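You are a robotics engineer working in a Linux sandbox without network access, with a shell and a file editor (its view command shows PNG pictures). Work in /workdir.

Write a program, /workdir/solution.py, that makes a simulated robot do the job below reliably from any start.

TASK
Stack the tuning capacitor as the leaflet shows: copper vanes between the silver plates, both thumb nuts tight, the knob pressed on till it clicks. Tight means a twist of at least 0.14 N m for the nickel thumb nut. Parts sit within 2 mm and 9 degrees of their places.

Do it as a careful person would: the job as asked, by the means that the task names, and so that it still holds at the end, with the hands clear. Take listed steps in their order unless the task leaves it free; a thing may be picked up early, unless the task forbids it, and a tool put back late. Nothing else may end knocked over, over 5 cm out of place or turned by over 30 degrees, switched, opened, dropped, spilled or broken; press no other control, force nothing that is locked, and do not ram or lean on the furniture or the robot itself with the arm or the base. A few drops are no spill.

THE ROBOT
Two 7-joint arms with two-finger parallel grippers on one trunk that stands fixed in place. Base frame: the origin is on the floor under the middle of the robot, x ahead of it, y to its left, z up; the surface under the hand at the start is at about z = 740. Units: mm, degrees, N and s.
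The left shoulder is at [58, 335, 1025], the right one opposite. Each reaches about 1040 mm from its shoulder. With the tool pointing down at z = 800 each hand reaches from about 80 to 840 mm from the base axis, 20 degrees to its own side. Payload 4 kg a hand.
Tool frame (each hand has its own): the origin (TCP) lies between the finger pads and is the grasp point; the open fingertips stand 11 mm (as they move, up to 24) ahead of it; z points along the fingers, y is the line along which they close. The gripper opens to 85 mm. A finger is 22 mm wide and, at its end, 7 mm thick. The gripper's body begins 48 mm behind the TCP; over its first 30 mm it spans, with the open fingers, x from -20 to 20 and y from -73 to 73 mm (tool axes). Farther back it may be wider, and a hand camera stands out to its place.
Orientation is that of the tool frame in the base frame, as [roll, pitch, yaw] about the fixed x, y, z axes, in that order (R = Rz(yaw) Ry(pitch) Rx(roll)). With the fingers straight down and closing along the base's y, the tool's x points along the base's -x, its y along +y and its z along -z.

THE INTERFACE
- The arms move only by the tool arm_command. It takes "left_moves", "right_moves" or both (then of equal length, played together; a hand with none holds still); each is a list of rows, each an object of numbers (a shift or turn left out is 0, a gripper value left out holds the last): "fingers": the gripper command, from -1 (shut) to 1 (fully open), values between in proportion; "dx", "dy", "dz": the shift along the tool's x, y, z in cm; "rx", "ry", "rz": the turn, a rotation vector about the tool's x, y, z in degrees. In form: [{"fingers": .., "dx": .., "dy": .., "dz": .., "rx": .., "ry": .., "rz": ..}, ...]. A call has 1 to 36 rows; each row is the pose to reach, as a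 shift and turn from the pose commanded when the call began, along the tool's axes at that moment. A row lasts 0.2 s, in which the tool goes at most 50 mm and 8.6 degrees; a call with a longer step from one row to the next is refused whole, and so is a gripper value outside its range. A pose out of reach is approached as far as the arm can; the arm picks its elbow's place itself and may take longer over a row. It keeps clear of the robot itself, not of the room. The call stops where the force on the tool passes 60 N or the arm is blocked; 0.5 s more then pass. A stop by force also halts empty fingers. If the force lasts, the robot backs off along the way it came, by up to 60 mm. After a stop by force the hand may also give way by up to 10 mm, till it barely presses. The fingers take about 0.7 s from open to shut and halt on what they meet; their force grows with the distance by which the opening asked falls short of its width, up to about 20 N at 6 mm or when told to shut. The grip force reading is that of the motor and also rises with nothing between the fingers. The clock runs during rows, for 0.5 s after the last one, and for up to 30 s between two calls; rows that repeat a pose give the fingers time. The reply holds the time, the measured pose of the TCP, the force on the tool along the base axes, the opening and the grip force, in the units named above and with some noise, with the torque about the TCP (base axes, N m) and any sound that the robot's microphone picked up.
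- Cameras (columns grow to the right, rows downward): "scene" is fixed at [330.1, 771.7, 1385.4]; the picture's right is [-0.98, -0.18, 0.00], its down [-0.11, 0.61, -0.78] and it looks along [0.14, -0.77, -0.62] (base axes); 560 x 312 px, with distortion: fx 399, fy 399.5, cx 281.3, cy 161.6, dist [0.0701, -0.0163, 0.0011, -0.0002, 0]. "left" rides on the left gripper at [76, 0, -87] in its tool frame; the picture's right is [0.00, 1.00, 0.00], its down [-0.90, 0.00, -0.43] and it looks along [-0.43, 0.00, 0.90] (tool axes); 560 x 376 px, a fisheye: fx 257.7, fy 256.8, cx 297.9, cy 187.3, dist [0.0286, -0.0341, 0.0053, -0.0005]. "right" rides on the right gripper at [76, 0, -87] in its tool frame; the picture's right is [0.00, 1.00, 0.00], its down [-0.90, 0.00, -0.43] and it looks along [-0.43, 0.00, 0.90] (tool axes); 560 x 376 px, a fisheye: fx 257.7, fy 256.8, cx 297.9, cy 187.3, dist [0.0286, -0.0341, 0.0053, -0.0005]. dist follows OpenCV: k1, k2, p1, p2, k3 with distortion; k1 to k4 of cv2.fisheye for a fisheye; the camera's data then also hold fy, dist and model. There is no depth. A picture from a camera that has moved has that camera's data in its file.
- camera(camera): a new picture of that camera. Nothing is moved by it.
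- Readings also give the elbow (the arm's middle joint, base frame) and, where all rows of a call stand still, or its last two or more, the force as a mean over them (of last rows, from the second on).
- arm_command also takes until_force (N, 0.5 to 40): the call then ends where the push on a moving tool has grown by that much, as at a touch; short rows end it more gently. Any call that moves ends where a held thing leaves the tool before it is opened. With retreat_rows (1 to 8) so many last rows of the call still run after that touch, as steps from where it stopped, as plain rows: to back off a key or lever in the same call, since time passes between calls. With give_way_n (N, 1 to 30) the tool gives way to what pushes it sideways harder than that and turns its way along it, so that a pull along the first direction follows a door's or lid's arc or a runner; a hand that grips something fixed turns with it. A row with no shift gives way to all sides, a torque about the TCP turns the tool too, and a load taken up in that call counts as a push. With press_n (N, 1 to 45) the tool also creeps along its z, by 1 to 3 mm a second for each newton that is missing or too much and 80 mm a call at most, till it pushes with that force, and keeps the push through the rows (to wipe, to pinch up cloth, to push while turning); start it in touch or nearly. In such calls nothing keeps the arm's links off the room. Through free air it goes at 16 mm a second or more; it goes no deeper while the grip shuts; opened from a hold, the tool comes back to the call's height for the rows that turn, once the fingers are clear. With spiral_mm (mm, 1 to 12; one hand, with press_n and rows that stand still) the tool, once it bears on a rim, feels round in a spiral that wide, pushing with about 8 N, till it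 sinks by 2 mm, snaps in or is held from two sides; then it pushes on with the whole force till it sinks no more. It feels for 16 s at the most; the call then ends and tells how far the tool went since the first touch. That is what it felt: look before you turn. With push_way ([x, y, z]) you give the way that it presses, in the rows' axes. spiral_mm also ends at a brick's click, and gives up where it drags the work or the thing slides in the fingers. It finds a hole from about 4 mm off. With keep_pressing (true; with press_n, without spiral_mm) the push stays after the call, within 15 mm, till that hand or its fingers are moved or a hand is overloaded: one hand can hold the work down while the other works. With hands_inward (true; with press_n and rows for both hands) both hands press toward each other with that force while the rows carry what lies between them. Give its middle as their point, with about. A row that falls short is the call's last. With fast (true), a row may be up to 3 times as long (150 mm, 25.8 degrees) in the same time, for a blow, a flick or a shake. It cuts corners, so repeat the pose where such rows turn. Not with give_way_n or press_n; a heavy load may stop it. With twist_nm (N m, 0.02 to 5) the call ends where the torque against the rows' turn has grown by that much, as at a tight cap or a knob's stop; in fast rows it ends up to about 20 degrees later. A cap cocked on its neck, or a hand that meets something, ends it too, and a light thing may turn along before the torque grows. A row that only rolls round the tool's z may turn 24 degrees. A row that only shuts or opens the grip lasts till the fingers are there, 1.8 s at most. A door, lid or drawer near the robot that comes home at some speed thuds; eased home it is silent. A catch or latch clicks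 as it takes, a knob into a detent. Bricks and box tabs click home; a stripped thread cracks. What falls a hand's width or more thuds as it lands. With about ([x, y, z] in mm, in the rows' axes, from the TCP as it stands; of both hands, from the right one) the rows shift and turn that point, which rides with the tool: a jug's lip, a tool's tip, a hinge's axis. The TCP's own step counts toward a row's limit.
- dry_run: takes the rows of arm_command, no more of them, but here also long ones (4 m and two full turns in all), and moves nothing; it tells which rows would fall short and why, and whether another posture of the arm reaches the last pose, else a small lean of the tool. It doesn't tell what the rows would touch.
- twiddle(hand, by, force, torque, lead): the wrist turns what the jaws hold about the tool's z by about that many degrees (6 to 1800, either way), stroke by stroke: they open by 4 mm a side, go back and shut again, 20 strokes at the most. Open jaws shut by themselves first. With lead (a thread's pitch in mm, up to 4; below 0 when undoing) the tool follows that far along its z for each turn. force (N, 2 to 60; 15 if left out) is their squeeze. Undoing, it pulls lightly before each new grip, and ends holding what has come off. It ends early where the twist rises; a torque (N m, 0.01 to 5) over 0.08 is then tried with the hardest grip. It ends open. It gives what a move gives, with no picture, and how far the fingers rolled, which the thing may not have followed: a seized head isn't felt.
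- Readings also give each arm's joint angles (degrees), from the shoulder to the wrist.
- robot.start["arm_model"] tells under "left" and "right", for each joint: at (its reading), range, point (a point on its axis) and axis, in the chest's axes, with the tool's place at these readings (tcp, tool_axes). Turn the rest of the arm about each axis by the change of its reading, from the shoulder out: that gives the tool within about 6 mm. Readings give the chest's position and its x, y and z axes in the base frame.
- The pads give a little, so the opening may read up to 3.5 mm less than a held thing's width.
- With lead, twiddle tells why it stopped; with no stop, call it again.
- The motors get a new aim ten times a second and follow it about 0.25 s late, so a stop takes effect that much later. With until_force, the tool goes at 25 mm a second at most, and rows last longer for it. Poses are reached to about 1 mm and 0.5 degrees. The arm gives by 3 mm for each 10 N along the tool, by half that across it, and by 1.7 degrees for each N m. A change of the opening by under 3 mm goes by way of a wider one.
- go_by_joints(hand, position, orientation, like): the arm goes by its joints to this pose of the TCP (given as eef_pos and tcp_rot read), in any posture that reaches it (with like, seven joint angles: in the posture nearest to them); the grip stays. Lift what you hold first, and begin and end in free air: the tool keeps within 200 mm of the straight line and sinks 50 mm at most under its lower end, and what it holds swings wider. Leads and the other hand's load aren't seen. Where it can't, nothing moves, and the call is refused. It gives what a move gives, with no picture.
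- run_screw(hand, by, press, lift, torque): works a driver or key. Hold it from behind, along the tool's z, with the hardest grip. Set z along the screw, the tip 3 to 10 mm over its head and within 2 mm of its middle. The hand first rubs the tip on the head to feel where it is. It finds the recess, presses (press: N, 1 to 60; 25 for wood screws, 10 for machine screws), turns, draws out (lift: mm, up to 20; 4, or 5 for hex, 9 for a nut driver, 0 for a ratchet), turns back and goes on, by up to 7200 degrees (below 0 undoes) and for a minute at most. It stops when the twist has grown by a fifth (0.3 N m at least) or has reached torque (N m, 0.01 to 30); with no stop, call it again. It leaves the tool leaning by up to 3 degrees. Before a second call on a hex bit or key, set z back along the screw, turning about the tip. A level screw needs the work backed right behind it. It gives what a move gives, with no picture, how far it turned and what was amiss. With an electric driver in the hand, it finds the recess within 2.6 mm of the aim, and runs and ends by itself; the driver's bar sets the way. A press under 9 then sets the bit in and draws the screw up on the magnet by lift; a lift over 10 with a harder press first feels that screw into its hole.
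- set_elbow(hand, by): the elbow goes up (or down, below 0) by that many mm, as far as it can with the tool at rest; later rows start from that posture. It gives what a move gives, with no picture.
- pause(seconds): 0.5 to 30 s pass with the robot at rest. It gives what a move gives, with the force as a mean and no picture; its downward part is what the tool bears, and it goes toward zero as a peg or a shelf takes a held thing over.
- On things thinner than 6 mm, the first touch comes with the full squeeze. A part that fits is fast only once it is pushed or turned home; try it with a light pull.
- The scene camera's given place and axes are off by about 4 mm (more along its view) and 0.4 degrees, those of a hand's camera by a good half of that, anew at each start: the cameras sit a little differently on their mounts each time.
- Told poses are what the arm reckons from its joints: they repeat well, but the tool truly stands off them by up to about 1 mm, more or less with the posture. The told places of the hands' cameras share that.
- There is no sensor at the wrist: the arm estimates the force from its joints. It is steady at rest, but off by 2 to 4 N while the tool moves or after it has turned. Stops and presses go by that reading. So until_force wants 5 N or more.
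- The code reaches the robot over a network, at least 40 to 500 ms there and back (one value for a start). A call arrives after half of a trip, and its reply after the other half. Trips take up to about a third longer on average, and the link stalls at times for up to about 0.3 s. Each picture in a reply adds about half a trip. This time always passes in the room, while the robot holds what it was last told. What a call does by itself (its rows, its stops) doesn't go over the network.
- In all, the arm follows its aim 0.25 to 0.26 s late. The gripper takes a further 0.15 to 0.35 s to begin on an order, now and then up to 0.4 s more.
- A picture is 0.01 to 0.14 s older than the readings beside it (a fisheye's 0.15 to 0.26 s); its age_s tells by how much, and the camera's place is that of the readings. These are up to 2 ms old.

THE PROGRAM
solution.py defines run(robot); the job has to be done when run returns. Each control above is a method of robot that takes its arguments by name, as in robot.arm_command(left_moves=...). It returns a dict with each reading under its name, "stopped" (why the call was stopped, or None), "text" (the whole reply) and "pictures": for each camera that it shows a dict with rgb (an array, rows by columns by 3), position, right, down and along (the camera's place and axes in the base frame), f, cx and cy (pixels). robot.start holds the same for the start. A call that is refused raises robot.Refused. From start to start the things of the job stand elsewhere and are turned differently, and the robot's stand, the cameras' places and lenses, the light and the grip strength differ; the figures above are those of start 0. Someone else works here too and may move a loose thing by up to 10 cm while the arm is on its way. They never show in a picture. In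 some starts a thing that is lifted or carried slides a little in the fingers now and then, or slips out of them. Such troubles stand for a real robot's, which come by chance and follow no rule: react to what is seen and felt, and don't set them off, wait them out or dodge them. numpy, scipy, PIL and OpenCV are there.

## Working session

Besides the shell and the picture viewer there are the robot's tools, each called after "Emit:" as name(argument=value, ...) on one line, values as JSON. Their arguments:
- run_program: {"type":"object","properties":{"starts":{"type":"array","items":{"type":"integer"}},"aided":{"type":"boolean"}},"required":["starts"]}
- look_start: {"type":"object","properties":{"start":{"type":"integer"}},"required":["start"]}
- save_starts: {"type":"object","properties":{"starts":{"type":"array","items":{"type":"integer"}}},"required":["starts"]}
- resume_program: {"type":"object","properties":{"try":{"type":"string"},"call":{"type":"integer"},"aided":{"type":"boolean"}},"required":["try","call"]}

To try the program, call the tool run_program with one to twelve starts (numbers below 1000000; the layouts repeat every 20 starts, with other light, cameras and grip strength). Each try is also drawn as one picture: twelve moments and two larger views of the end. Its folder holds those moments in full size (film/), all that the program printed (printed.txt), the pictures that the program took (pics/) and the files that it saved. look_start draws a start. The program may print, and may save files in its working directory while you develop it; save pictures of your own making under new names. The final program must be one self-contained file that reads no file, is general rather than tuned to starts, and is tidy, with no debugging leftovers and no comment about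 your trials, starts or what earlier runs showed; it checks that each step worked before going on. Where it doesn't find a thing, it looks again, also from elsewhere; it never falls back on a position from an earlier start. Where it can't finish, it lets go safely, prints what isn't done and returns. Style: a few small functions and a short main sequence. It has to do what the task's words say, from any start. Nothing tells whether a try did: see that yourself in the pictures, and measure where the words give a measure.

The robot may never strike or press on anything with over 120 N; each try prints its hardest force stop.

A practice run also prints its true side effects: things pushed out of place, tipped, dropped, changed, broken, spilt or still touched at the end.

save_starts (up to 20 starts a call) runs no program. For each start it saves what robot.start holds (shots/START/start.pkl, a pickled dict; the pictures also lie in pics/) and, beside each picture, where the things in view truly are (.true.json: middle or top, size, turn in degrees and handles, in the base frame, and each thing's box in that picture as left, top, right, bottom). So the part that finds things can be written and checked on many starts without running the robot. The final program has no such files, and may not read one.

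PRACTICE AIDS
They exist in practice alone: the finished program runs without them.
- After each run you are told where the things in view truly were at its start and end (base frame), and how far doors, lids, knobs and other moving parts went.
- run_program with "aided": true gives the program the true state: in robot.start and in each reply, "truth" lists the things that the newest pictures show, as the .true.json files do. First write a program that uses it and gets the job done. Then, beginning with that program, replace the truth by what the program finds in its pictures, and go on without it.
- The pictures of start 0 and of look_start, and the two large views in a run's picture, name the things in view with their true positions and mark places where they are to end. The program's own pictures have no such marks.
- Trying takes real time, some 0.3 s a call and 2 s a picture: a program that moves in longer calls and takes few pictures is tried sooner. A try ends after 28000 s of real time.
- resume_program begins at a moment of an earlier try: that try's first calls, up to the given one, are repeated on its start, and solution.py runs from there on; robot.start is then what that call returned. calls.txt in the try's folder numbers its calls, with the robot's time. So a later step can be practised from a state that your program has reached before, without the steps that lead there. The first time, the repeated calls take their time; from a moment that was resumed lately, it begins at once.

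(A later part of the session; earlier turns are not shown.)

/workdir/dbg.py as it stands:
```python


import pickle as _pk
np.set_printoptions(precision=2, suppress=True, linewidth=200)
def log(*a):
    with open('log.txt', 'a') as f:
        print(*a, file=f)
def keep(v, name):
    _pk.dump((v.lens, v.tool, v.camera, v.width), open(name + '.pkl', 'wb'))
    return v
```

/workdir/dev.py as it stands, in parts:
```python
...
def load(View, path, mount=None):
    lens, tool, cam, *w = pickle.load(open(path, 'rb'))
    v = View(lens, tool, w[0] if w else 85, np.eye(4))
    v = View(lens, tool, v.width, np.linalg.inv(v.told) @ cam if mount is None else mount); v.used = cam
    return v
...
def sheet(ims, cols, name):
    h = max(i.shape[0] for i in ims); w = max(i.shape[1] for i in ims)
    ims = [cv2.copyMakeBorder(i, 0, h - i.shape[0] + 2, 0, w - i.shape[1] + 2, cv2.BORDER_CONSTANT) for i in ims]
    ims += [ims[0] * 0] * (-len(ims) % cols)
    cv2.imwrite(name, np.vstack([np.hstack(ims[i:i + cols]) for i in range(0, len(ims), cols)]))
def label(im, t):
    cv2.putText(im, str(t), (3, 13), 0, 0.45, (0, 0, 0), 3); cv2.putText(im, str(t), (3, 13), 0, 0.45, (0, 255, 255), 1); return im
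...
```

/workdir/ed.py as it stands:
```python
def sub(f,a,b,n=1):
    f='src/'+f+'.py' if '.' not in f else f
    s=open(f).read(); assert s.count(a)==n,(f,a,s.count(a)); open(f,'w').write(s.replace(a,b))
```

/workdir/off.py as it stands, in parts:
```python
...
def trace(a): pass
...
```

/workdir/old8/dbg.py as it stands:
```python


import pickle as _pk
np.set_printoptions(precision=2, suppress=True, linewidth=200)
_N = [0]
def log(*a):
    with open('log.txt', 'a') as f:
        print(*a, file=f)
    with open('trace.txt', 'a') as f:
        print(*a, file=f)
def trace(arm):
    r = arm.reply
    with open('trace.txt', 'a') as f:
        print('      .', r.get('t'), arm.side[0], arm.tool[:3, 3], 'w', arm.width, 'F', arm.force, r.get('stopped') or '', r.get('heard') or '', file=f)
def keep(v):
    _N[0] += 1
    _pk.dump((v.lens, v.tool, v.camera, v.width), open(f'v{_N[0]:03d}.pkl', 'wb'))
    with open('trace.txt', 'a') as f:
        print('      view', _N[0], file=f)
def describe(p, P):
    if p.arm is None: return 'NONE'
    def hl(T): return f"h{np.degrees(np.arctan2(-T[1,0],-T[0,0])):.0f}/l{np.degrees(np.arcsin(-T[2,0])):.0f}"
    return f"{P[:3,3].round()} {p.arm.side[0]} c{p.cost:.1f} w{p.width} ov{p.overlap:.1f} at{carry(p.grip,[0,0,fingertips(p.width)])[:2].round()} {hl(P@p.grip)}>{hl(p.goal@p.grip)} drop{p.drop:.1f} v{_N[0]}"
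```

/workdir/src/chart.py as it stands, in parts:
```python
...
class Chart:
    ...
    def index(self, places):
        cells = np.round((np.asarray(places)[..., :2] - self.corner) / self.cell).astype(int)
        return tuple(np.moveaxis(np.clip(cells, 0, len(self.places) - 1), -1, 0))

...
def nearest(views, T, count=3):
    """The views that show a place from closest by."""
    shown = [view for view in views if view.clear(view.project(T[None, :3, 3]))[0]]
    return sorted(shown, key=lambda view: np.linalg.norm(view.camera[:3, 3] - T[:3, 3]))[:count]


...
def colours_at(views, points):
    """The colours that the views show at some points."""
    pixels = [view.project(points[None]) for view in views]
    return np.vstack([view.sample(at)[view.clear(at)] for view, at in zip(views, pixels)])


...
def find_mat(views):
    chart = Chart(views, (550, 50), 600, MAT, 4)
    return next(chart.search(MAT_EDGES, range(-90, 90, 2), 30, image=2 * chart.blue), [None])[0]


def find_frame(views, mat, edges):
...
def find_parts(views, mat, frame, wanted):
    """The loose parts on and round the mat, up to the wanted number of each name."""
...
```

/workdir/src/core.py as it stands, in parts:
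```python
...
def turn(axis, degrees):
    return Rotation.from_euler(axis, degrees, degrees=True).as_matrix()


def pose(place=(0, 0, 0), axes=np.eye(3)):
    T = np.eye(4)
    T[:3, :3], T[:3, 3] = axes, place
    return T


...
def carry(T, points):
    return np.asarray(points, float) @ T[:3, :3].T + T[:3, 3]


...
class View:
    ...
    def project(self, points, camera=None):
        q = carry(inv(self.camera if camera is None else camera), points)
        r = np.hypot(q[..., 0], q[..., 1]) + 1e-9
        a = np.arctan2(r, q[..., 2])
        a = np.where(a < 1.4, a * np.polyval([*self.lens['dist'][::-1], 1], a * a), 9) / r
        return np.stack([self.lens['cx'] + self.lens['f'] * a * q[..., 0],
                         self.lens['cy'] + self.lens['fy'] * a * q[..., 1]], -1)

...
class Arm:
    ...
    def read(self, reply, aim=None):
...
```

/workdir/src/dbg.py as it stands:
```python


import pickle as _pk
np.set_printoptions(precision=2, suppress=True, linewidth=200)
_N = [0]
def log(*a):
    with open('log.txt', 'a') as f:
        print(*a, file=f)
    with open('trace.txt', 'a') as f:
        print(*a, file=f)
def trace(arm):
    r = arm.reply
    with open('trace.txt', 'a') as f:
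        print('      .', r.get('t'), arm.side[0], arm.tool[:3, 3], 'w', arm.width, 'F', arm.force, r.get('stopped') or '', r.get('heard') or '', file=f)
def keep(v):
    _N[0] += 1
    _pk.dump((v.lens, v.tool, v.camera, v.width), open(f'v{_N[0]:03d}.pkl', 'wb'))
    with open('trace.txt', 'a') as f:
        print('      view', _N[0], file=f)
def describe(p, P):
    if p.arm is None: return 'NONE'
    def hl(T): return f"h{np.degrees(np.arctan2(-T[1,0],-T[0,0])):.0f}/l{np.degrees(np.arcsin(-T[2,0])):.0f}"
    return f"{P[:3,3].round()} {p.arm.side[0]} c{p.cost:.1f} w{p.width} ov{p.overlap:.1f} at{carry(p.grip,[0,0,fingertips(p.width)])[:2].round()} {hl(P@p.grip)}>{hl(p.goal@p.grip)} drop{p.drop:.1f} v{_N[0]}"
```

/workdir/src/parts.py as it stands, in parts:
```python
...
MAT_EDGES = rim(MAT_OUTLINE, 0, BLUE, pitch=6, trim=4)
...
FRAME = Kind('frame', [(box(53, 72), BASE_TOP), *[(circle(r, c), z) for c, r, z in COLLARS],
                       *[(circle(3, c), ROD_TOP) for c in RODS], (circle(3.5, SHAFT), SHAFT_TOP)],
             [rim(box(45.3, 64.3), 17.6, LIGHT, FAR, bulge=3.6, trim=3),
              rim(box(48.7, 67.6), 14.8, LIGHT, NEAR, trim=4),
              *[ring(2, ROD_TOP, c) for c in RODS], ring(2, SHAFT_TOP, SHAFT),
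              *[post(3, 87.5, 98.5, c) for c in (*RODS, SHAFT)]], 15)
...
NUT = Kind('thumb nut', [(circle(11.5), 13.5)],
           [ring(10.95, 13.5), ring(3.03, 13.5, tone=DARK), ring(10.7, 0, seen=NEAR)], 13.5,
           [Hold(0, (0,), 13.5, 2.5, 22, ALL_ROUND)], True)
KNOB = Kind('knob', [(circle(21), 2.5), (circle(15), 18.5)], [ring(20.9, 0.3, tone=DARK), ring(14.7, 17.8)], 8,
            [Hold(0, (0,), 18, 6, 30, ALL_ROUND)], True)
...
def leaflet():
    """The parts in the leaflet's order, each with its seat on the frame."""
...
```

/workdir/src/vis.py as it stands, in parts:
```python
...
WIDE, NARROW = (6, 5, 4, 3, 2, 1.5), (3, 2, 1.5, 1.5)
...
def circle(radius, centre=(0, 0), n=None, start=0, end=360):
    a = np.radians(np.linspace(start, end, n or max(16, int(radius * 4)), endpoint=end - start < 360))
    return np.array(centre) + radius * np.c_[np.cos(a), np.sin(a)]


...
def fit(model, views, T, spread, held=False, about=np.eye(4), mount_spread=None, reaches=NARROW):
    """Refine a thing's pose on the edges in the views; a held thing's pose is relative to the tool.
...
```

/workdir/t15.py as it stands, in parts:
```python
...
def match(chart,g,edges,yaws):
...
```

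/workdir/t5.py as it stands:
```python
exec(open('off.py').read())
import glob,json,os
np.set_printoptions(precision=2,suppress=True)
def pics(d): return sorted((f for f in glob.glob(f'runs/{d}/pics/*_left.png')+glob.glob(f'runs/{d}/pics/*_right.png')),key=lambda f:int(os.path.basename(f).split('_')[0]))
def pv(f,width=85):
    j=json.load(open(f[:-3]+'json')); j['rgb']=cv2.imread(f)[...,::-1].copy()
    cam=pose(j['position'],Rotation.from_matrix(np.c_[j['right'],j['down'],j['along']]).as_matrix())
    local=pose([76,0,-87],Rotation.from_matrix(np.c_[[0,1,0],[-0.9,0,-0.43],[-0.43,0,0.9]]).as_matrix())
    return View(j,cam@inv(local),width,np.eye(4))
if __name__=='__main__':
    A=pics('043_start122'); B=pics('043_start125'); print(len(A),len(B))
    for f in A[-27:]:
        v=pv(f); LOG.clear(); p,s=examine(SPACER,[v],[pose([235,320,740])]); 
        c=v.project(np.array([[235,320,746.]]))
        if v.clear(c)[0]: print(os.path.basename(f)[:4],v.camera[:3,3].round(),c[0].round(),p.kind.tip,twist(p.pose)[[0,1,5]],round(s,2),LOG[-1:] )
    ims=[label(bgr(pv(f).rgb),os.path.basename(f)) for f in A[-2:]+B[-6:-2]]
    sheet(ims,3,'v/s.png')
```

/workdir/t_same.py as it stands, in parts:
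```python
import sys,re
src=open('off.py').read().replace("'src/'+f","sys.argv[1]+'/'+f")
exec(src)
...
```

View /workdir/v/s.png

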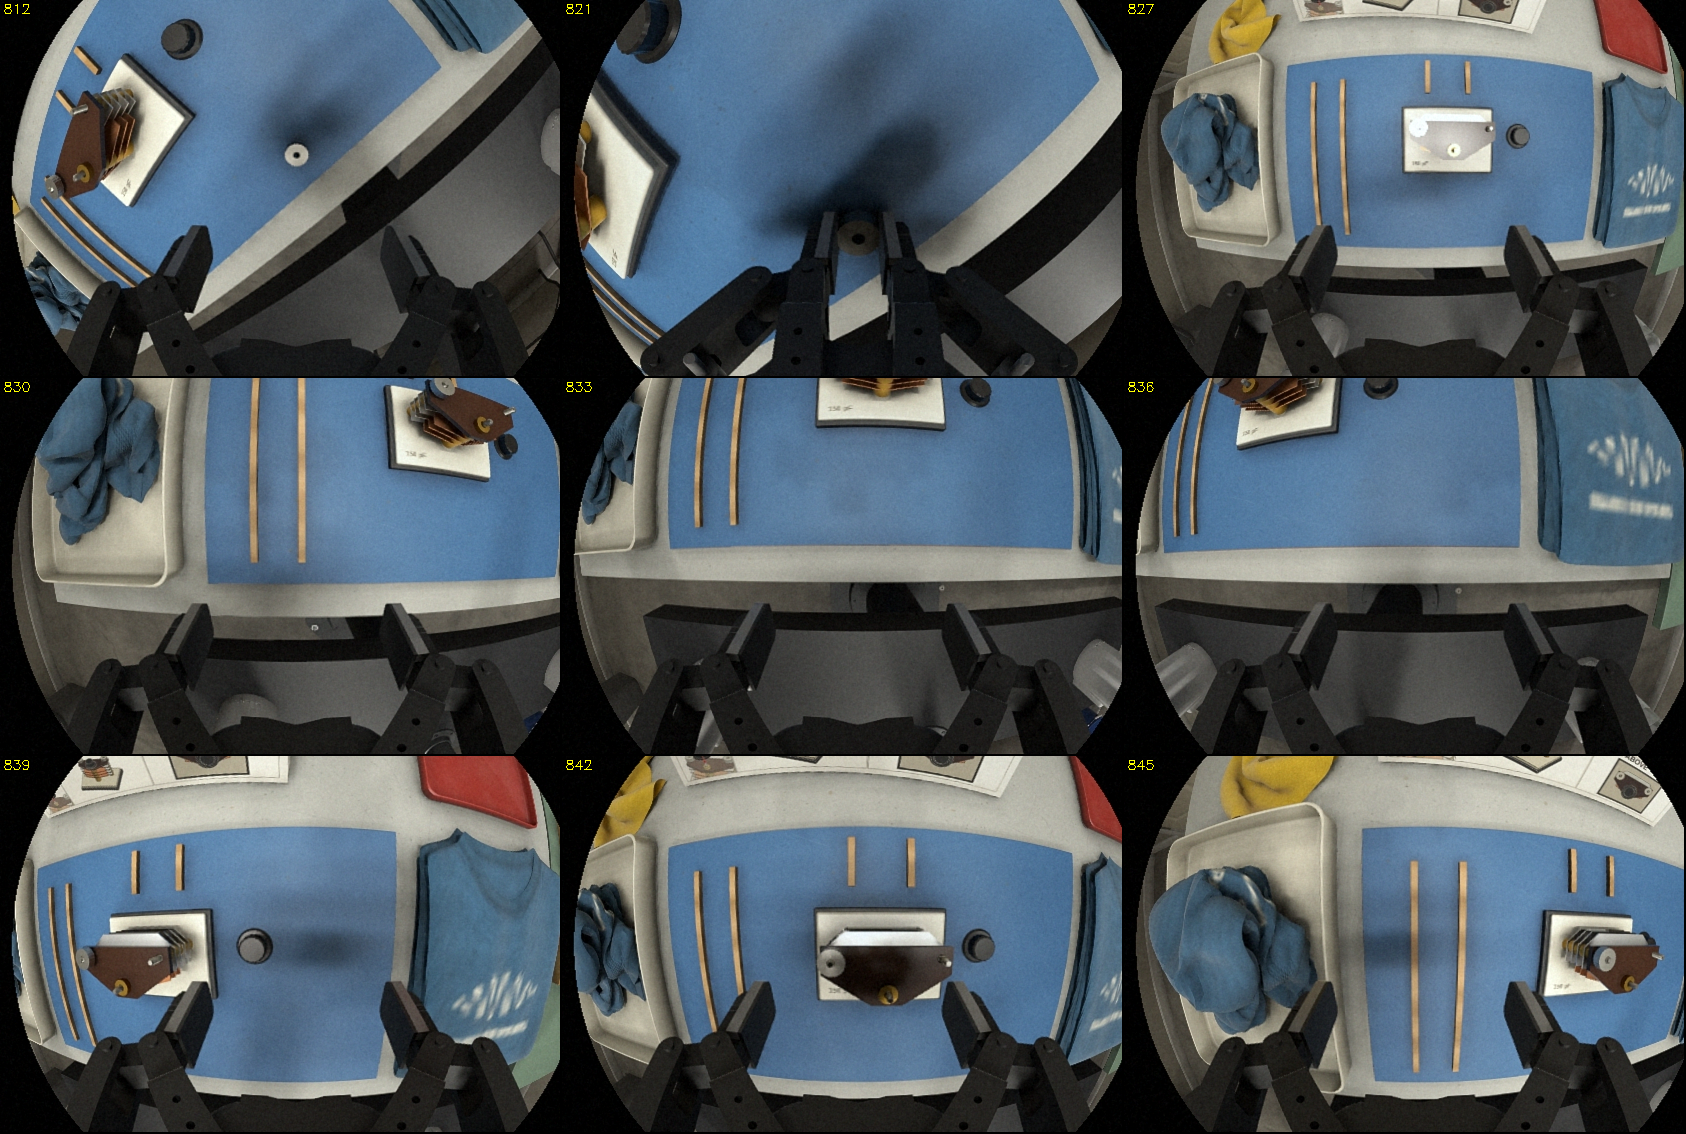

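```bash
cd /workdir && python - <<'E'
exec(open('t5.py').read().split("if __name__")[0])
from scipy.optimize import least_squares
d='runs/043_start125/pics/'
V=[pv(d+f'{n}_left.png') for n in (830,833,836)]
px=np.array([(314,628-378),(941-562,588-378),(1459-1124,590-378)],float)
r=least_squares(lambda p:np.concatenate([v.project(p[None])[0]-q for v,q in zip(V,px)]),[200,0,100.])
print(r.x.round(), r.fun.round(1))
E
grep -h "found thumb nut 2\|found knob 2" runs/0[34]*/printed.txt | awk '$NF>0.5' | cut -c1-120 | sort | uniq | tail -60; cat x_odd.py | head -40; cat off.py
```

```text
[-2028539. -1107277. -5978801.] [ 29.  -25.8 -36.8  12.8   7.7  13. ]
def run(robot):
    """Dev: tip parts over and take pictures of them."""
    job = Job(robot); job.survey()
    rng = np.random.default_rng(int(robot.start['pictures']['left']['f'] * 100))
    order = [p for k in (VANE, TOP, KNOB, NUT) for p in job.parts if p.kind is k][1:]
    for part in order:
        try:
            job.parts = [o for o in job.parts if o is not part]
            job.relief.stand(job.things(), part.pose)
            part.kind.tip = 75 if part.kind.radius > 30 or part is order[-1] or part.kind is KNOB else 60
            part.kind.radius, r = min(part.kind.radius, 40), part.kind.radius
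            plan = plan_tipping(job.arms, job.relief, part)
            part.kind.radius = r
            log('tip', part.kind.name, describe(plan, part.pose))
            job.ready(plan.arm)
            seen, views = job.inspect(part.kind, [part.pose], plan.grip)
            job.pick(seen, plan, views)
            T = raised(plan.goal @ plan.grip, plan.drop)
            if part is order[-1] or (part.kind is KNOB and rng.random() < 0.7):
                job.go_above(T); job.arm.feel(raised(T, 45), 5, 10); job.release()
            else:
                job.set_down(T)
            spot = carry(plan.goal, part.kind.hull).mean(0)
            job.parts.append(Part(Kind('x', [(circle(part.kind.radius + 8), 20)], [NUT.edges], 0), pose([*spot[:2], MAT])))
            log('  at', spot)
            for heading in (90, 180):
                T = pose([*spot[:2], 905], downward(heading))
                if job.arm.posture(T) is not None:
                    job.arm.fingers(85); job.view_at(T); job.look_from(raised(T, -85))
        except Mishap as e:
            print('MISHAP', part.kind.name, e); log('MISHAP', e); job.let_go()
    log('SURVEY', _N[0]); job.survey()
    job.finish()
import sys,time,pickle,types
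from dev import *
def trace(a): pass
LOG=[]
def log(*a): LOG.append(' '.join(map(str,a)))
_N=[0]
for f in 'core vis parts chart plan job'.split(): exec(open('src/'+f+'.py').read())
exec('def describe'+open('src/dbg.py').read().split('def describe')[1])
_r=types.SimpleNamespace(start=pickle.load(open('shots/0/start.pkl','rb')))
arms=[Arm(_r,'left'),Arm(_r,'right')]
def scene(run,n,stacked=0,cache={}):
    """survey that begins with view n"""
    V=[load(View,f'runs/{run}/v{i:03d}.pkl') for i in range(n,n+7)]
    todo=list(leaflet()); stack,todo=todo[:stacked],todo[stacked:]
    mat=find_mat(V[:1]); V=V[1:]; F=find_frame(V,mat,FRAME.edges); mat=fit(MAT_EDGES,V,mat,[6,6,0,0,0,2],reaches=(10,8)+WIDE)[0]
    parts=find_parts(V,mat,F,Counter(s.kind.name for s in todo))
    things=[Part(FRAME,F),*[Part(k,F@s) for k,s in stack],*parts]
    return Relief(V,mat,things,[P for k,P in parts if k is PLATE],[]),things,F
```

```bash
cd /workdir && python - <<'E'
exec(open('t5.py').read().split("if __name__")[0])
B=pics('043_start125'); d='runs/043_start125/pics/'
ims=[]
for f in B[1:4]+[d+f'{n}_left.png' for n in (830,833,836)]:
    im=bgr(pv(f).rgb)[180:300,200:460]
    im=np.clip(im*2.0,0,255).astype(np.uint8)
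    ims.append(label(cv2.resize(im,None,fx=2.2,fy=2.2,interpolation=cv2.INTER_CUBIC),os.path.basename(f)))
sheet(ims,3,'v/s.png')
E
grep -l "found" runs/*/printed.txt | tail -30 | tr '\n' ' '; grep -h "found thumb nut" runs/0[34]*/printed.txt | tail -3; grep -l "thumb nut 2" runs/*/*.txt | head -20
```

```text
runs/013_start0/printed.txt runs/017_start22/printed.txt runs/028_start2/printed.txt runs/028_start3/printed.txt runs/013_start0/log.txt
runs/013_start0/trace.txt
runs/016_start30/log.txt
runs/016_start30/trace.txt
runs/027_start71/log.txt
runs/027_start71/trace.txt
runs/035_start2/printed.txt
runs/035_start6/log.txt
runs/035_start6/printed.txt
runs/035_start6/trace.txt
runs/035_start9/printed.txt
runs/036_start60/printed.txt
runs/039_start115/log.txt
runs/039_start115/trace.txt
runs/039_start118/log.txt
runs/039_start118/trace.txt
runs/042_start118/log.txt
runs/042_start118/trace.txt
```

View /workdir/v/s.png

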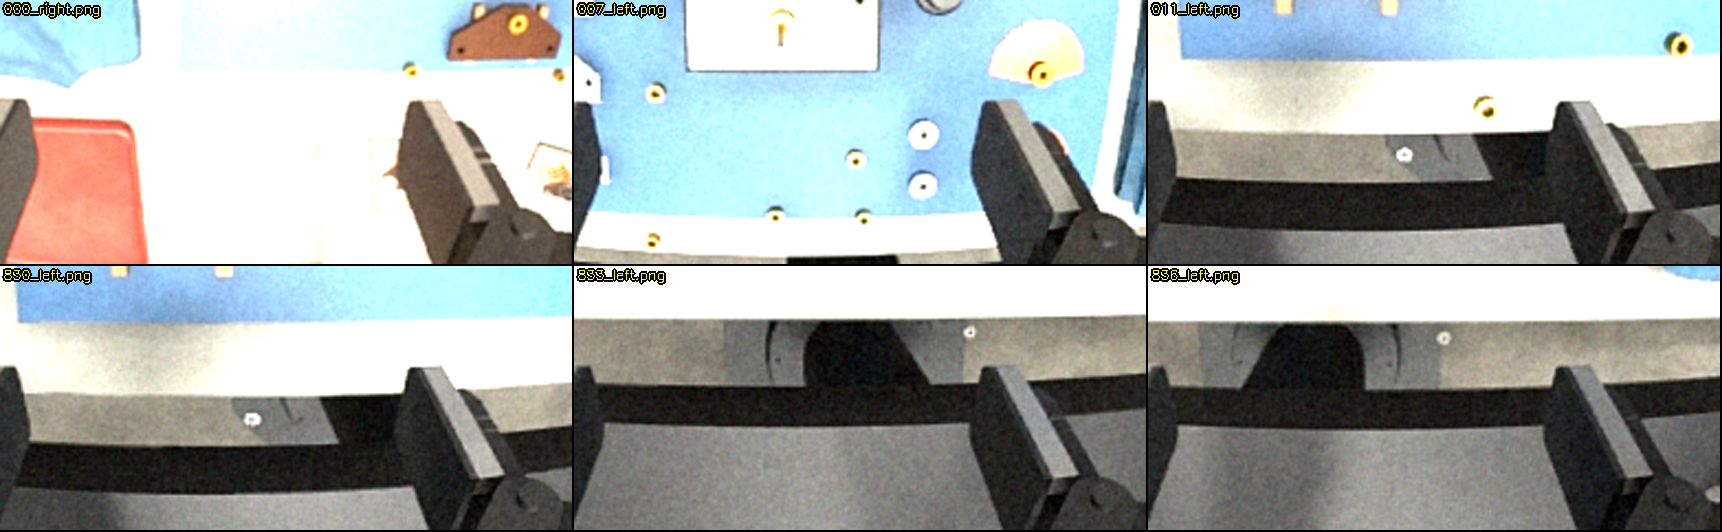

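```bash
cd /workdir && python - <<'E'
exec(open('t5.py').read().split("if __name__")[0])
from scipy.optimize import least_squares
B=pics('043_start125'); d='runs/043_start125/pics/'
ims=[]
for f in B[4:6]+[d+f'{n}_left.png' for n in (833,836)]:
    im=bgr(pv(f).rgb)[180:300,200:460]
    im=np.clip(im*2.0,0,255).astype(np.uint8)
    ims.append(label(cv2.resize(im,None,fx=2.2,fy=2.2,interpolation=cv2.INTER_CUBIC),os.path.basename(f)))
sheet(ims,2,'v/s.png')
V=[pv(d+f'{n}_left.png') for n in (833,836)]
px=np.array([(379.5,210),(334.5,212.5)],float)
r=least_squares(lambda p:np.concatenate([v.project(p[None])[0]-q for v,q in zip(V,px)]),[200,0,100.])
print(r.x.round(), r.fun.round(1))
E
grep -h "found thumb nut 2\|found knob 2" runs/*/log.txt runs/035*/printed.txt runs/036*/printed.txt| awk '$NF>0.52' | cut -c1-120 | sort | uniq | tail -60
```

```text
[  19. -228.   47.] [-0. -0.  0.  0.]
  found thumb nut 2 0 False [555.17 -31.56 751.     0.     0.   156.  ] 0.81 0.56
  found thumb nut 2 0 False [555.6  -32.75 751.     0.     0.   156.  ] 0.78 0.53
  found thumb nut 2 0 False [555.61 -31.27 751.     0.     0.   -20.  ] 0.74 0.55
  found thumb nut 2 0 False [555.67 -32.07 751.     0.     0.   176.  ] 0.8 0.54
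  found thumb nut 2 2 False [ 469.36  234.57  751.     -0.     -0.   -158.43] 0.69 0.55
  found thumb nut 2 2 False [ 470.12  235.04  751.     -0.     -0.   -161.6 ] 0.74 0.59
  found thumb nut 2 2 False [ 708.72  298.73  751.     -0.     -0.   -179.84] 0.7 0.74
  found thumb nut 2 2 False [ 708.8   261.77  751.     -0.     -0.   -179.6 ] 0.73 0.73
  found thumb nut 2 2 False [ 708.97  261.79  751.     -0.     -0.   -179.8 ] 0.78 0.71
  found thumb nut 2 2 False [ 709.02  298.77  751.     -0.     -0.   -179.97] 0.69 0.68
  found thumb nut 2 2 False [ 709.28  247.04  751.     -0.     -0.   -178.54] 0.76 0.57
  found thumb nut 2 2 False [ 709.33  313.38  751.     -0.     -0.   -179.42] 0.7 0.61
  found thumb nut 2 2 False [ 709.42  246.49  751.     -0.     -0.   -179.53] 0.73 0.68
  found thumb nut 2 2 False [ 709.7   313.07  751.     -0.     -0.   -179.75] 0.81 0.66
  found thumb nut 2 2 False [470.46 225.88 751.     0.     0.    98.56] 0.68 0.59
  found thumb nut 2 2 False [508.68 253.73 751.    -0.    -0.   -91.65] 0.85 0.56
  found thumb nut 2 2 False [511.29 -26.88 751.     0.     0.     3.51] 0.8 0.55
  found thumb nut 2 2 False [513.76 260.99 751.     0.     0.   176.93] 0.74 0.59
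  found thumb nut 2 2 False [513.93 261.76 751.     0.     0.   176.3 ] 0.85 0.55
  found thumb nut 2 2 False [514.19 261.25 751.     0.     0.   178.45] 0.74 0.55
  found thumb nut 2 2 False [515.4  298.11 751.     0.     0.   177.6 ] 0.86 0.53
  found thumb nut 2 2 False [522.39 308.54 751.     0.     0.    91.04] 0.81 0.53
  found thumb nut 2 2 False [531.72 303.27 751.    -0.    -0.   -90.54] 0.79 0.59
  found thumb nut 2 2 False [539.44 303.27 751.     0.     0.   -89.42] 0.78 0.57
  found thumb nut 2 2 False [539.62 302.99 751.     0.     0.   -89.65] 0.77 0.64
  found thumb nut 2 2 False [541.47 308.45 751.     0.     0.    90.16] 0.79 0.57
  found thumb nut 2 2 False [563.49 308.58 751.     0.     0.    90.  ] 0.7 0.54
  found thumb nut 2 2 False [563.49 308.58 751.     0.     0.    90.  ] 0.77 0.53
  found thumb nut 2 2 False [563.56 309.24 751.     0.     0.    90.33] 0.7 0.58
  found thumb nut 2 2 False [563.64 252.49 751.     0.     0.   -89.11] 0.82 0.54
  found thumb nut 2 2 False [563.7  302.98 751.    -0.    -0.   -90.09] 0.71 0.55
  found thumb nut 2 2 False [563.91 303.75 751.     0.     0.   -89.64] 0.77 0.63
  found thumb nut 2 2 False [564.2  250.86 751.     0.     0.   -88.94] 0.72 0.59
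  found thumb nut 2 2 False [564.3  303.57 751.     0.     0.   -89.74] 0.76 0.66
  found thumb nut 2 2 False [564.37 253.26 751.     0.     0.   -88.78] 0.85 0.53
  found thumb nut 2 2 False [564.43 256.59 751.     0.     0.    87.82] 0.76 0.53
  found thumb nut 2 2 False [564.82 251.18 751.     0.     0.   -89.42] 0.72 0.62
  found thumb nut 2 2 False [565.34 256.67 751.     0.     0.    90.8 ] 0.59 0.58
  found thumb nut 2 2 False [624.4  256.36 751.     0.     0.    89.72] 0.77 0.58
  found thumb nut 2 2 False [624.42 251.31 751.    -0.    -0.   -90.81] 0.71 0.55
  found thumb nut 2 2 False [624.44 308.84 751.     0.     0.    88.87] 0.73 0.61
  found thumb nut 2 2 False [624.73 251.9  751.    -0.    -0.   -91.52] 0.75 0.54
  found thumb nut 2 2 False [625.68 251.69 751.    -0.    -0.   -91.43] 0.73 0.56
  found thumb nut 2 2 False [633.54 256.33 751.     0.     0.    89.55] 0.67 0.59
  found thumb nut 2 2 False [633.65 256.45 751.     0.     0.    88.93] 0.68 0.6
  found thumb nut 2 2 False [634.09 253.15 751.     0.     0.   -89.16] 0.8 0.53
  found thumb nut 2 2 False [634.34 251.5  751.     0.     0.   -89.65] 0.69 0.59
  found thumb nut 2 2 False [648.77 251.79 751.     0.     0.   -88.33] 0.81 0.53
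  found thumb nut 2 2 False [649.23 251.94 751.     0.     0.   -89.95] 0.84 0.55
  found thumb nut 2 2 False [663.17 251.81 751.     0.     0.   -89.41] 0.78 0.53
  found thumb nut 2 2 False [672.5  251.85 751.     0.     0.   -89.16] 0.79 0.57
  found thumb nut 2 2 False [685.99 251.95 751.     0.     0.   -88.71] 0.79 0.54
  found thumb nut 2 2 False [694.92 251.36 751.    -0.    -0.   -91.79] 0.69 0.56
  found thumb nut 2 2 False [704.59 252.08 751.     0.     0.   -88.43] 0.77 0.56
  found thumb nut 2 2 False [704.9  299.45 751.    -0.    -0.   -90.68] 0.79 0.54
  found thumb nut 2 2 False [705.19 251.58 751.     0.     0.   -89.59] 0.67 0.53
  found thumb nut 2 2 False [708.49 313.41 751.     0.     0.   179.62] 0.69 0.7
  found thumb nut 2 2 False [708.53 260.72 751.     0.     0.   179.85] 0.77 0.57
  found thumb nut 2 2 False [709.07 247.17 751.     0.     0.   179.59] 0.7 0.72
  found thumb nut 2 2 False [709.8  247.44 751.     0.     0.   179.75] 0.81 0.71
```

View /workdir/v/s.png

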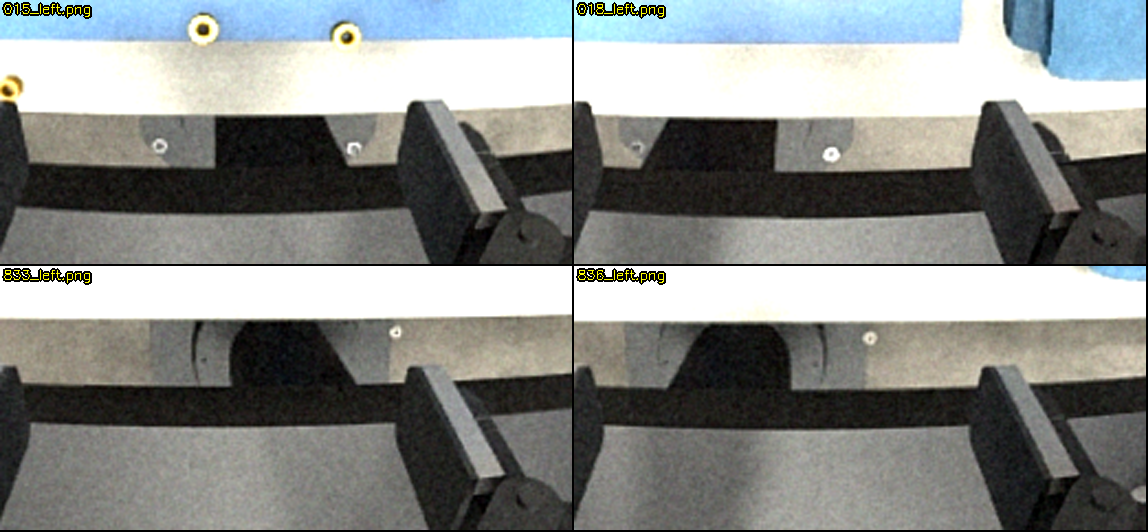

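```bash
cd /workdir && for f in runs/035*/printed.txt runs/036*/printed.txt runs/03[789]*/log.txt runs/04*/log.txt; do grep -H "inspect thumb nut 45\|inspect knob 55\|inspect thumb nut 55" $f | cut -c1-150; done | head -30; echo; grep -H "found thumb nut 2 2\|found knob 2 2\|found thumb nut . 2\|found knob . 2" runs/03[3-9]*/*.txt runs/04*/*.txt | grep -v trace | awk '$NF>0.55 && $NF+$(NF-1)>1.38 || $NF>0.64' | cut -c1-150 | awk -F: '{c[$1]++; if(c[$1]<4) print}'; ls runs/035_start6 | head -8; cat src/dbg.py; ls -l --time-style=full-iso runs/043_start122/ runs/043_start124/ runs/043_start134 | grep -v total; for r in runs/04[123]*; do echo $r $(tail -1 $r/calls.txt) $(stat -c %y $r/solution.py $r/calls.txt | cut -c12-19); done
```

```text
runs/039_start115/log.txt:  inspect thumb nut 55 [-1.21  0.5   0.    0.    0.    0.  ] 0.87
runs/039_start115/log.txt:  inspect thumb nut 45 [-1.5   0.99  0.    0.    0.   -2.9 ] 0.87

runs/035_start2/log.txt:  found thumb nut 0 2 False [549.01 180.24 751.     0.     0.   -89.89] 0.56 0.83
runs/035_start2/log.txt:  found knob 0 2 False [544.2  184.47 751.     0.     0.   -88.53] 0.71 0.81
runs/035_start6/log.txt:  found thumb nut 0 2 False [599.98 -59.69 751.    -0.    -0.   -91.35] 0.52 0.83
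runs/035_start6/log.txt:  found knob 0 2 False [600.02 -53.03 751.     0.     0.   -89.62] 0.74 0.85
runs/035_start6/log.txt:  found thumb nut 0 2 False [ 604.96  -53.58  751.     -0.     -0.   -137.06] 0.52 0.79
runs/035_start9/log.txt:  found thumb nut 0 2 False [653.39 229.95 751.     0.     0.   -75.23] 0.57 0.88
runs/035_start9/log.txt:  found knob 0 2 False [655.68 234.25 751.    -0.    -0.   -94.57] 0.72 0.83
runs/036_start60/log.txt:  found knob 0 2 False [ 560.08 -106.32  751.      0.      0.     32.99] 0.64 0.85
runs/037_start82/log.txt:  found knob 2 2 False [ 396.06 -201.49  751.     -0.     -0.    -91.67] 0.53 0.66
runs/039_start115/log.txt:  found thumb nut 1 2 False [ 523.73 -170.65  751.      0.      0.     82.64] 0.46 0.83
runs/039_start118/log.txt:  found thumb nut 2 2 False [ 708.97  261.79  751.     -0.     -0.   -179.8 ] 0.78 0.71
runs/039_start118/log.txt:  found thumb nut 0 2 False [511.28 -26.81 751.     0.     0.     0.99] 0.92 0.56
runs/039_start118/log.txt:  found thumb nut 2 2 False [ 709.7   313.07  751.     -0.     -0.   -179.75] 0.81 0.66
runs/042_start118/log.txt:  found thumb nut 2 2 False [709.07 247.17 751.     0.     0.   179.59] 0.7 0.72
runs/042_start118/log.txt:  found thumb nut 2 2 False [ 709.02  298.77  751.     -0.     -0.   -179.97] 0.69 0.68
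runs/042_start118/log.txt:  found thumb nut 2 2 False [564.3  303.57 751.     0.     0.   -89.74] 0.76 0.66
calls.txt
film
film.png
log.txt
pics
printed.txt
solution.py
trace.txt


import pickle as _pk
np.set_printoptions(precision=2, suppress=True, linewidth=200)
_N = [0]
def log(*a):
    with open('log.txt', 'a') as f:
        print(*a, file=f)
    with open('trace.txt', 'a') as f:
        print(*a, file=f)
def trace(arm):
    r = arm.reply
    with open('trace.txt', 'a') as f:
        print('      .', r.get('t'), arm.side[0], arm.tool[:3, 3], 'w', arm.width, 'F', arm.force, r.get('stopped') or '', r.get('heard') or '', file=f)
def keep(v):
    _N[0] += 1
    _pk.dump((v.lens, v.tool, v.camera, v.width), open(f'v{_N[0]:03d}.pkl', 'wb'))
    with open('trace.txt', 'a') as f:
        print('      view', _N[0], file=f)
def describe(p, P):
    if p.arm is None: return 'NONE'
    def hl(T): return f"h{np.degrees(np.arctan2(-T[1,0],-T[0,0])):.0f}/l{np.degrees(np.arcsin(-T[2,0])):.0f}"
    return f"{P[:3,3].round()} {p.arm.side[0]} c{p.cost:.1f} w{p.width} ov{p.overlap:.1f} at{carry(p.grip,[0,0,fingertips(p.width)])[:2].round()} {hl(P@p.grip)}>{hl(p.goal@p.grip)} drop{p.drop:.1f} v{_N[0]}"
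runs/043_start122/:
-rw-r--r-- 1 agent agent   22058 1970-01-01 00:00:00.000000000 +0000 calls.txt
drwxr-xr-x 2 agent agent    4096 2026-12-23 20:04:05.375726750 +0000 film
-rw-r--r-- 1 agent agent 1400477 1970-01-01 00:00:00.000000000 +0000 film.png
drwxr-xr-x 2 agent agent   20480 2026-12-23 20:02:23.216294632 +0000 pics
-rw-r--r-- 1 agent agent     536 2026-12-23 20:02:27.367723168 +0000 printed.txt
-rw-r--r-- 1 agent agent   68725 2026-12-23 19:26:39.019809396 +0000 solution.py

runs/043_start124/:
-rw-r--r-- 1 agent agent   20522 1970-01-01 00:00:00.000000000 +0000 calls.txt
drwxr-xr-x 2 agent agent    4096 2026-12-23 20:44:11.239814683 +0000 film
-rw-r--r-- 1 agent agent 1426712 1970-01-01 00:00:00.000000000 +0000 film.png
drwxr-xr-x 2 agent agent   12288 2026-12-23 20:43:11.044845430 +0000 pics
-rw-r--r-- 1 agent agent      65 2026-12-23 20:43:16.076368060 +0000 printed.txt
-rw-r--r-- 1 agent agent   68725 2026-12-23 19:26:40.895216195 +0000 solution.py

runs/043_start134:
-rw-r--r-- 1 agent agent   23070 1970-01-01 00:00:00.000000000 +0000 calls.txt
drwxr-xr-x 2 agent agent    4096 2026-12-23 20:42:52.523811806 +0000 film
-rw-r--r-- 1 agent agent 1489573 1970-01-01 00:00:00.000000000 +0000 film.png
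drwxr-xr-x 2 agent agent   20480 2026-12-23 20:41:29.601864107 +0000 pics
-rw-r--r-- 1 agent agent     172 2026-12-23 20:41:35.315871486 +0000 printed.txt
-rw-r--r-- 1 agent agent   68725 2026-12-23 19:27:45.370048102 +0000 solution.py
runs/042_start118 601 1257.0 s go_by_joints 18:12:08 00:00:00
runs/042_start211 943 1858.0 s go_by_joints 18:12:10 00:00:00
runs/043_start122 953 1541.8 s go_by_joints 19:26:39 00:00:00
runs/043_start124 881 1941.1 s go_by_joints 19:26:40 00:00:00
runs/043_start125 1100 2011.4 s go_by_joints 19:26:39 00:00:00
runs/043_start127 901 1608.9 s go_by_joints 19:26:41 00:00:00
runs/043_start128 851 1727.0 s go_by_joints 19:27:47 00:00:00
runs/043_start129 909 1712.3 s go_by_joints 19:29:00 00:00:00
runs/043_start131 892 1822.6 s go_by_joints 19:27:47 00:00:00
runs/043_start132 937 1820.2 s go_by_joints 19:27:48 00:00:00
runs/043_start134 989 1967.1 s go_by_joints 19:27:45 00:00:00
runs/043_start137 875 1883.7 s go_by_joints 19:29:00 00:00:00
runs/043_start138 1061 2498.5 s go_by_joints 19:29:01 00:00:00
runs/043_start139 879 1952.8 s go_by_joints 19:28:58 00:00:00
```

```bash
cd /workdir && for r in runs/04[123]*; do echo $r $(tail -1 $r/calls.txt) $(stat -c %y $r/solution.py $r/printed.txt | cut -c12-19) $(ls $r/pics/*.png | wc -l); done; head -2 runs/043_start122/printed.txt; tail -1 runs/043_start122/printed.txt; for s in 122 127; do ls -l --time-style=full-iso runs/043_start$s/pics/*.png | awk '{print $9,$7}' | sed 's/.*pics.//' | sort -n | awk 'NR%15==0' | cut -c1-24 | tr '\n' ' '; echo; done; ls runs/035_start6 | wc -l; ls runs/039_start115 | wc -l; grep -n "SURVEY\|frame \[" runs/035_start6/log.txt | head
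```

```text
runs/042_start118 601 1257.0 s go_by_joints 18:12:08 18:36:57 166
runs/042_start211 943 1858.0 s go_by_joints 18:12:10 19:20:43 205
runs/043_start122 953 1541.8 s go_by_joints 19:26:39 20:02:27 239
runs/043_start124 881 1941.1 s go_by_joints 19:26:40 20:43:16 185
runs/043_start125 1100 2011.4 s go_by_joints 19:26:39 20:39:16 243
runs/043_start127 901 1608.9 s go_by_joints 19:26:41 20:36:50 181
runs/043_start128 851 1727.0 s go_by_joints 19:27:47 20:31:17 181
runs/043_start129 909 1712.3 s go_by_joints 19:29:00 20:34:12 184
runs/043_start131 892 1822.6 s go_by_joints 19:27:47 20:31:41 190
runs/043_start132 937 1820.2 s go_by_joints 19:27:48 20:41:10 196
runs/043_start134 989 1967.1 s go_by_joints 19:27:45 20:41:35 209
runs/043_start137 875 1883.7 s go_by_joints 19:29:00 20:37:14 181
runs/043_start138 1061 2498.5 s go_by_joints 19:29:01 20:55:23 229
runs/043_start139 879 1952.8 s go_by_joints 19:28:58 20:36:19 185
Step 15: the spacer is not where it was
Step 15: the spacer is not where it was
Not done: spacer, top plate, thumb nut, thumb nut, knob
047_left.png 00:00:00.00 134_left.png 00:00:00.00 215_left.png 00:00:00.00 291_left.png 00:00:00.00 361_left.png 00:00:00.00 438_left.png 00:00:00.00 508_left.png 00:00:00.00 583_left.png 00:00:00.00 668_left.png 00:00:00.00 718_left.png 00:00:00.00 765_left.png 00:00:00.00 815_left.png 00:00:00.00 865_left.png 00:00:00.00 913_left.png 00:00:00.00 963_left.png 00:00:00.00 
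046_left.png 00:00:00.00 131_left.png 00:00:00.00 209_left.png 00:00:00.00 286_left.png 00:00:00.00 354_left.png 00:00:00.00 439_left.png 00:00:00.00 509_left.png 00:00:00.00 588_left.png 00:00:00.00 659_left.png 00:00:00.00 748_left.png 00:00:00.00 857_left.png 00:00:00.00 959_left.png 00:00:00.00 
138
266
1:frame [507.59  87.71 756.49   0.     0.    -0.05] 0.72
35:frame [506.27  84.56 751.22   0.     0.     0.23] 0.75
68:frame [506.93  84.73 751.75   0.     0.     0.19] 0.73
105:frame [506.67  84.69 751.6    0.     0.     0.06] 0.79
138:frame [506.48  84.57 750.99   0.     0.     0.22] 0.72
173:frame [506.39  84.52 751.23   0.     0.     0.11] 0.76
206:frame [506.33  84.69 751.35   0.     0.     0.29] 0.75
270:frame [507.01  84.63 752.34   0.     0.     0.16] 0.76
301:frame [507.22  84.77 752.05   0.     0.    -0.12] 0.76
360:frame [506.14  84.64 751.2    0.     0.     0.04] 0.75
```

```bash
cd /workdir && cat > t48.py <<'E'
exec(open('t5.py').read().split("if __name__")[0])
import re
def tint(views,kind,P):
    c=colours_at(views,carry(P,[(x,y,kind.level) for x,y in circle(3,n=8)]))
    return np.median(c[:,2]/np.maximum(c[:,0],1)), np.median(c,0)
ims=[]
def crop(v,P,t):
    c=v.project(P[None,:3,3]+[0,0,10])[0]; z=2; h=40
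    return label(cv2.warpAffine(bgr(v.rgb),np.array([[z,0,-(c[0]-h)*z],[0,z,-(c[1]-h)*z]]),(2*h*z,2*h*z),flags=cv2.INTER_CUBIC),t)
for run in ('035_start2','035_start6','035_start9','036_start60','037_start82','039_start115','039_start118','042_start118'):
    n=0; k=0; surveys=None
    for l in open(f'runs/{run}/trace.txt'):
        if l.strip().startswith('view'): n=int(l.split()[1])
        if l.startswith('frame'): surveys=n
        m=re.match(r'\s+found (thumb nut|knob) (\d) 2 False \[(.*)\] (\S+) (\S+)',l)
        if m and (float(m[5])>0.55 and float(m[4])+float(m[5])>1.38 or float(m[5])>0.64) and k<4:
            k+=1
            x=np.array(m[3].split(),float); P=pose(x[:3],turn('z',x[5])); kind=(NUT if m[1]!='knob' else KNOB).family[2]
            V=nearest([load(View,f'runs/{run}/v{i:03d}.pkl') for i in range(surveys-5,surveys+1)],P)
            t,c=tint(V,kind,P); print(run,m[1],m[2],x[:2],m[4],m[5],round(t,2),c)
            ims.append(crop(V[0],P,f'{run[:3]}_{run[9:]} {t:.2f}'))
mat,F,parts=pickle.load(open('/tmp/s125.pkl','rb'))
B=pics('043_start125'); P=[p for n,i,p in parts if n=='thumb nut'][0]
V=nearest([pv(f) for f in B[-6:]],P); t,c=tint(V,NUT.family[2],P); print('125',t,c); ims.append(crop(V[0],P,f'125 {t:.2f}'))
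sheet(ims,7,'v/s.png')
E
python t48.py
```

```text
035_start2 thumb nut 0 [549.01 180.24] 0.56 0.83 0.83 [175.57 161.51 142.02]
035_start2 knob 0 [544.2  184.47] 0.71 0.81 0.83 [26.4  23.19 22.03]
035_start6 thumb nut 0 [599.98 -59.69] 0.52 0.83 0.91 [177.54 169.98 157.79]
035_start6 knob 0 [600.02 -53.03] 0.74 0.85 0.9 [67.6  64.08 60.07]
035_start6 thumb nut 0 [604.96 -53.58] 0.52 0.79 0.93 [201.59 196.85 187.11]
035_start9 thumb nut 0 [653.39 229.95] 0.57 0.88 0.89 [185.27 179.49 167.24]
035_start9 knob 0 [655.68 234.25] 0.72 0.83 0.89 [31.24 31.49 33.88]
036_start60 knob 0 [ 560.08 -106.32] 0.64 0.85 0.97 [39.61 39.43 41.48]
037_start82 knob 2 [ 396.06 -201.49] 0.53 0.66 0.87 [141.43 133.91 122.05]
039_start115 thumb nut 1 [ 523.73 -170.65] 0.46 0.83 0.93 [225.1  222.2  213.18]
039_start118 thumb nut 2 [708.97 261.79] 0.78 0.71 1.74 [115.86 152.18 196.03]
039_start118 thumb nut 0 [511.28 -26.81] 0.92 0.56 1.0 [254.88 254.94 254.81]
039_start118 thumb nut 2 [709.7  313.07] 0.81 0.66 1.78 [112.33 153.05 199.62]
039_start118 thumb nut 2 [508.68 253.73] 0.85 0.56 0.87 [231.38 217.17 195.99]
042_start118 thumb nut 2 [709.07 247.17] 0.7 0.72 1.11 [140.9  167.91 185.5 ]
042_start118 thumb nut 2 [709.02 298.77] 0.69 0.68 1.11 [152.96 167.59 173.91]
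042_start118 thumb nut 2 [564.3  303.57] 0.76 0.66 0.85 [254.45 248.26 205.95]
042_start118 thumb nut 2 [708.8  261.77] 0.73 0.73 1.74 [113.84 150.33 194.86]
125 1.7885745 [ 83.68 113.33 133.75]
```

View /workdir/v/s.png

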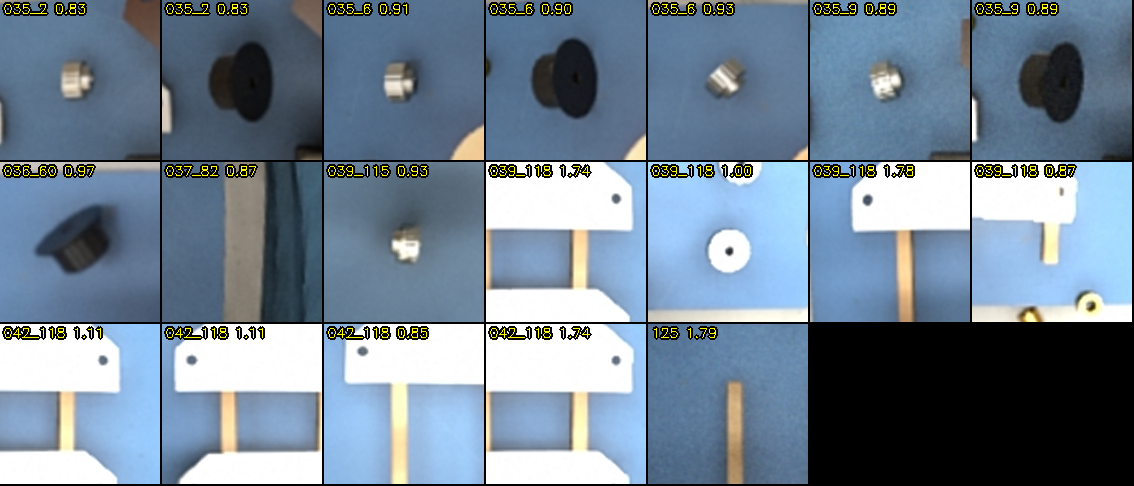

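```bash
cd /workdir && python - <<'E'
from ed import sub
sub('chart',"""            if plain and all(""","""            plain &= share > 0.75 or not kind.on_rim
            if plain and all(""")
E
cat > t49.py <<'E'
import sys,re
exec(open('t5.py').read().split("if __name__")[0].replace("open('off.py').read()","open('off.py').read().replace(\"'src/'+f\",\"sys.argv[1]+'/'+f\")"))
def show(tag,V,wanted):
    mat=find_mat(V[:1]); V=V[1:]; F=find_frame(V,mat,FRAME.edges); mat=fit(MAT_EDGES,V,mat,[6,6,0,0,0,2],reaches=(10,8)+WIDE)[0]
    t=time.time(); parts=find_parts(V,mat,F,wanted)
    print(tag,len(parts),[(k.name[-4:],k.family.index(k) if k in k.family else -1,*P[:2,3].round().astype(int).tolist()) for k,P in parts if k.name in('thumb nut','knob')],flush=True)
job=sys.argv[2]
if job=='125':
    B=pics('043_start125'); show('125',[pv(f) for f in B[-7:]],Counter(['thumb nut','knob']))
else:
    n=0; todo=Counter(s.kind.name for s in leaflet()); seen=[]
    for l in open(f'runs/{job}/trace.txt'):
        if l.strip().startswith('view'): n=int(l.split()[1])
        if l.startswith('frame'): s=n
        m=re.match(r'\s+found (thumb nut|knob) (\d) 2 False \[(.*)\] (\S+) (\S+)',l)
        if m and float(m[5])>0.64 and s not in seen: seen.append(s)
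    for s in seen[:2]:
        show(f'{job}@{s}',[load(View,f'runs/{job}/v{i:03d}.pkl') for i in range(s-6,s+1)],todo if '115' not in job else Counter(['thumb nut','knob']))
E
for j in 125 035_start2 035_start6 035_start9 036_start60 039_start115 042_start118; do for s in old8 src; do (OMP_NUM_THREADS=1 OPENBLAS_NUM_THREADS=1 timeout 200 python t49.py $s $j 2>&1 | sed "s/^/$s /" > /tmp/o_${j}_$s.txt) & done; done; wait; cat /tmp/o_*_*.txt
```

```text
old8 035_start2@22 19 [('knob', 0, 464, -33), (' nut', 0, 362, -26), (' nut', 2, 549, 180)]
old8 035_start2@42 19 [('knob', 2, 544, 184), (' nut', 0, 367, 186), (' nut', 0, 362, -27)]
src 035_start2@22 19 [('knob', 0, 464, -33), (' nut', 0, 362, -26), (' nut', 2, 549, 180)]
src 035_start2@42 19 [('knob', 2, 544, 184), (' nut', 0, 367, 186), (' nut', 0, 362, -27)]
old8 035_start6@31 19 [('knob', 0, 532, -33), (' nut', 0, 355, 52), (' nut', 2, 600, -60)]
old8 035_start6@51 19 [('knob', 2, 600, -53), (' nut', 0, 464, -30), (' nut', 0, 355, 51)]
src 035_start6@31 19 [('knob', 0, 532, -33), (' nut', 0, 355, 52), (' nut', 2, 600, -60)]
src 035_start6@51 19 [('knob', 2, 600, -53), (' nut', 0, 464, -30), (' nut', 0, 355, 51)]
old8 035_start9@22 19 [('knob', 0, 569, 19), (' nut', 0, 418, 20), (' nut', 2, 653, 230)]
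old8 035_start9@42 19 [('knob', 2, 656, 234), (' nut', 0, 418, 20), (' nut', 0, 648, 12)]
src 035_start9@22 19 [('knob', 0, 569, 19), (' nut', 0, 418, 20), (' nut', 2, 653, 230)]
src 035_start9@42 19 [('knob', 2, 656, 234), (' nut', 0, 418, 20), (' nut', 0, 648, 12)]
old8 036_start60@131 4 [('knob', 2, 560, -106), (' nut', 0, 307, -28), (' nut', 0, 363, -28)]
src 036_start60@131 4 [('knob', 2, 560, -106), (' nut', 0, 307, -28), (' nut', 0, 363, -28)]
old8 039_start115@216 2 [('knob', 0, 466, -82), (' nut', 2, 524, -171)]
src 039_start115@216 2 [('knob', 0, 466, -82), (' nut', 2, 524, -171)]
old8 042_start118@31 18 [('knob', 0, 665, -33), (' nut', 2, 709, 247), (' nut', 2, 709, 299)]
old8 042_start118@63 16 [('knob', 0, 664, -33), (' nut', 0, 508, -28), (' nut', 2, 564, 304)]
src 042_start118@31 16 [('knob', 0, 665, -33)]
src 042_start118@63 15 [('knob', 0, 664, -33), (' nut', 0, 508, -28)]
old8 125 2 [('knob', 0, 465, -32), (' nut', 2, 547, 311)]
src 125 1 [('knob', 0, 465, -32)]
```

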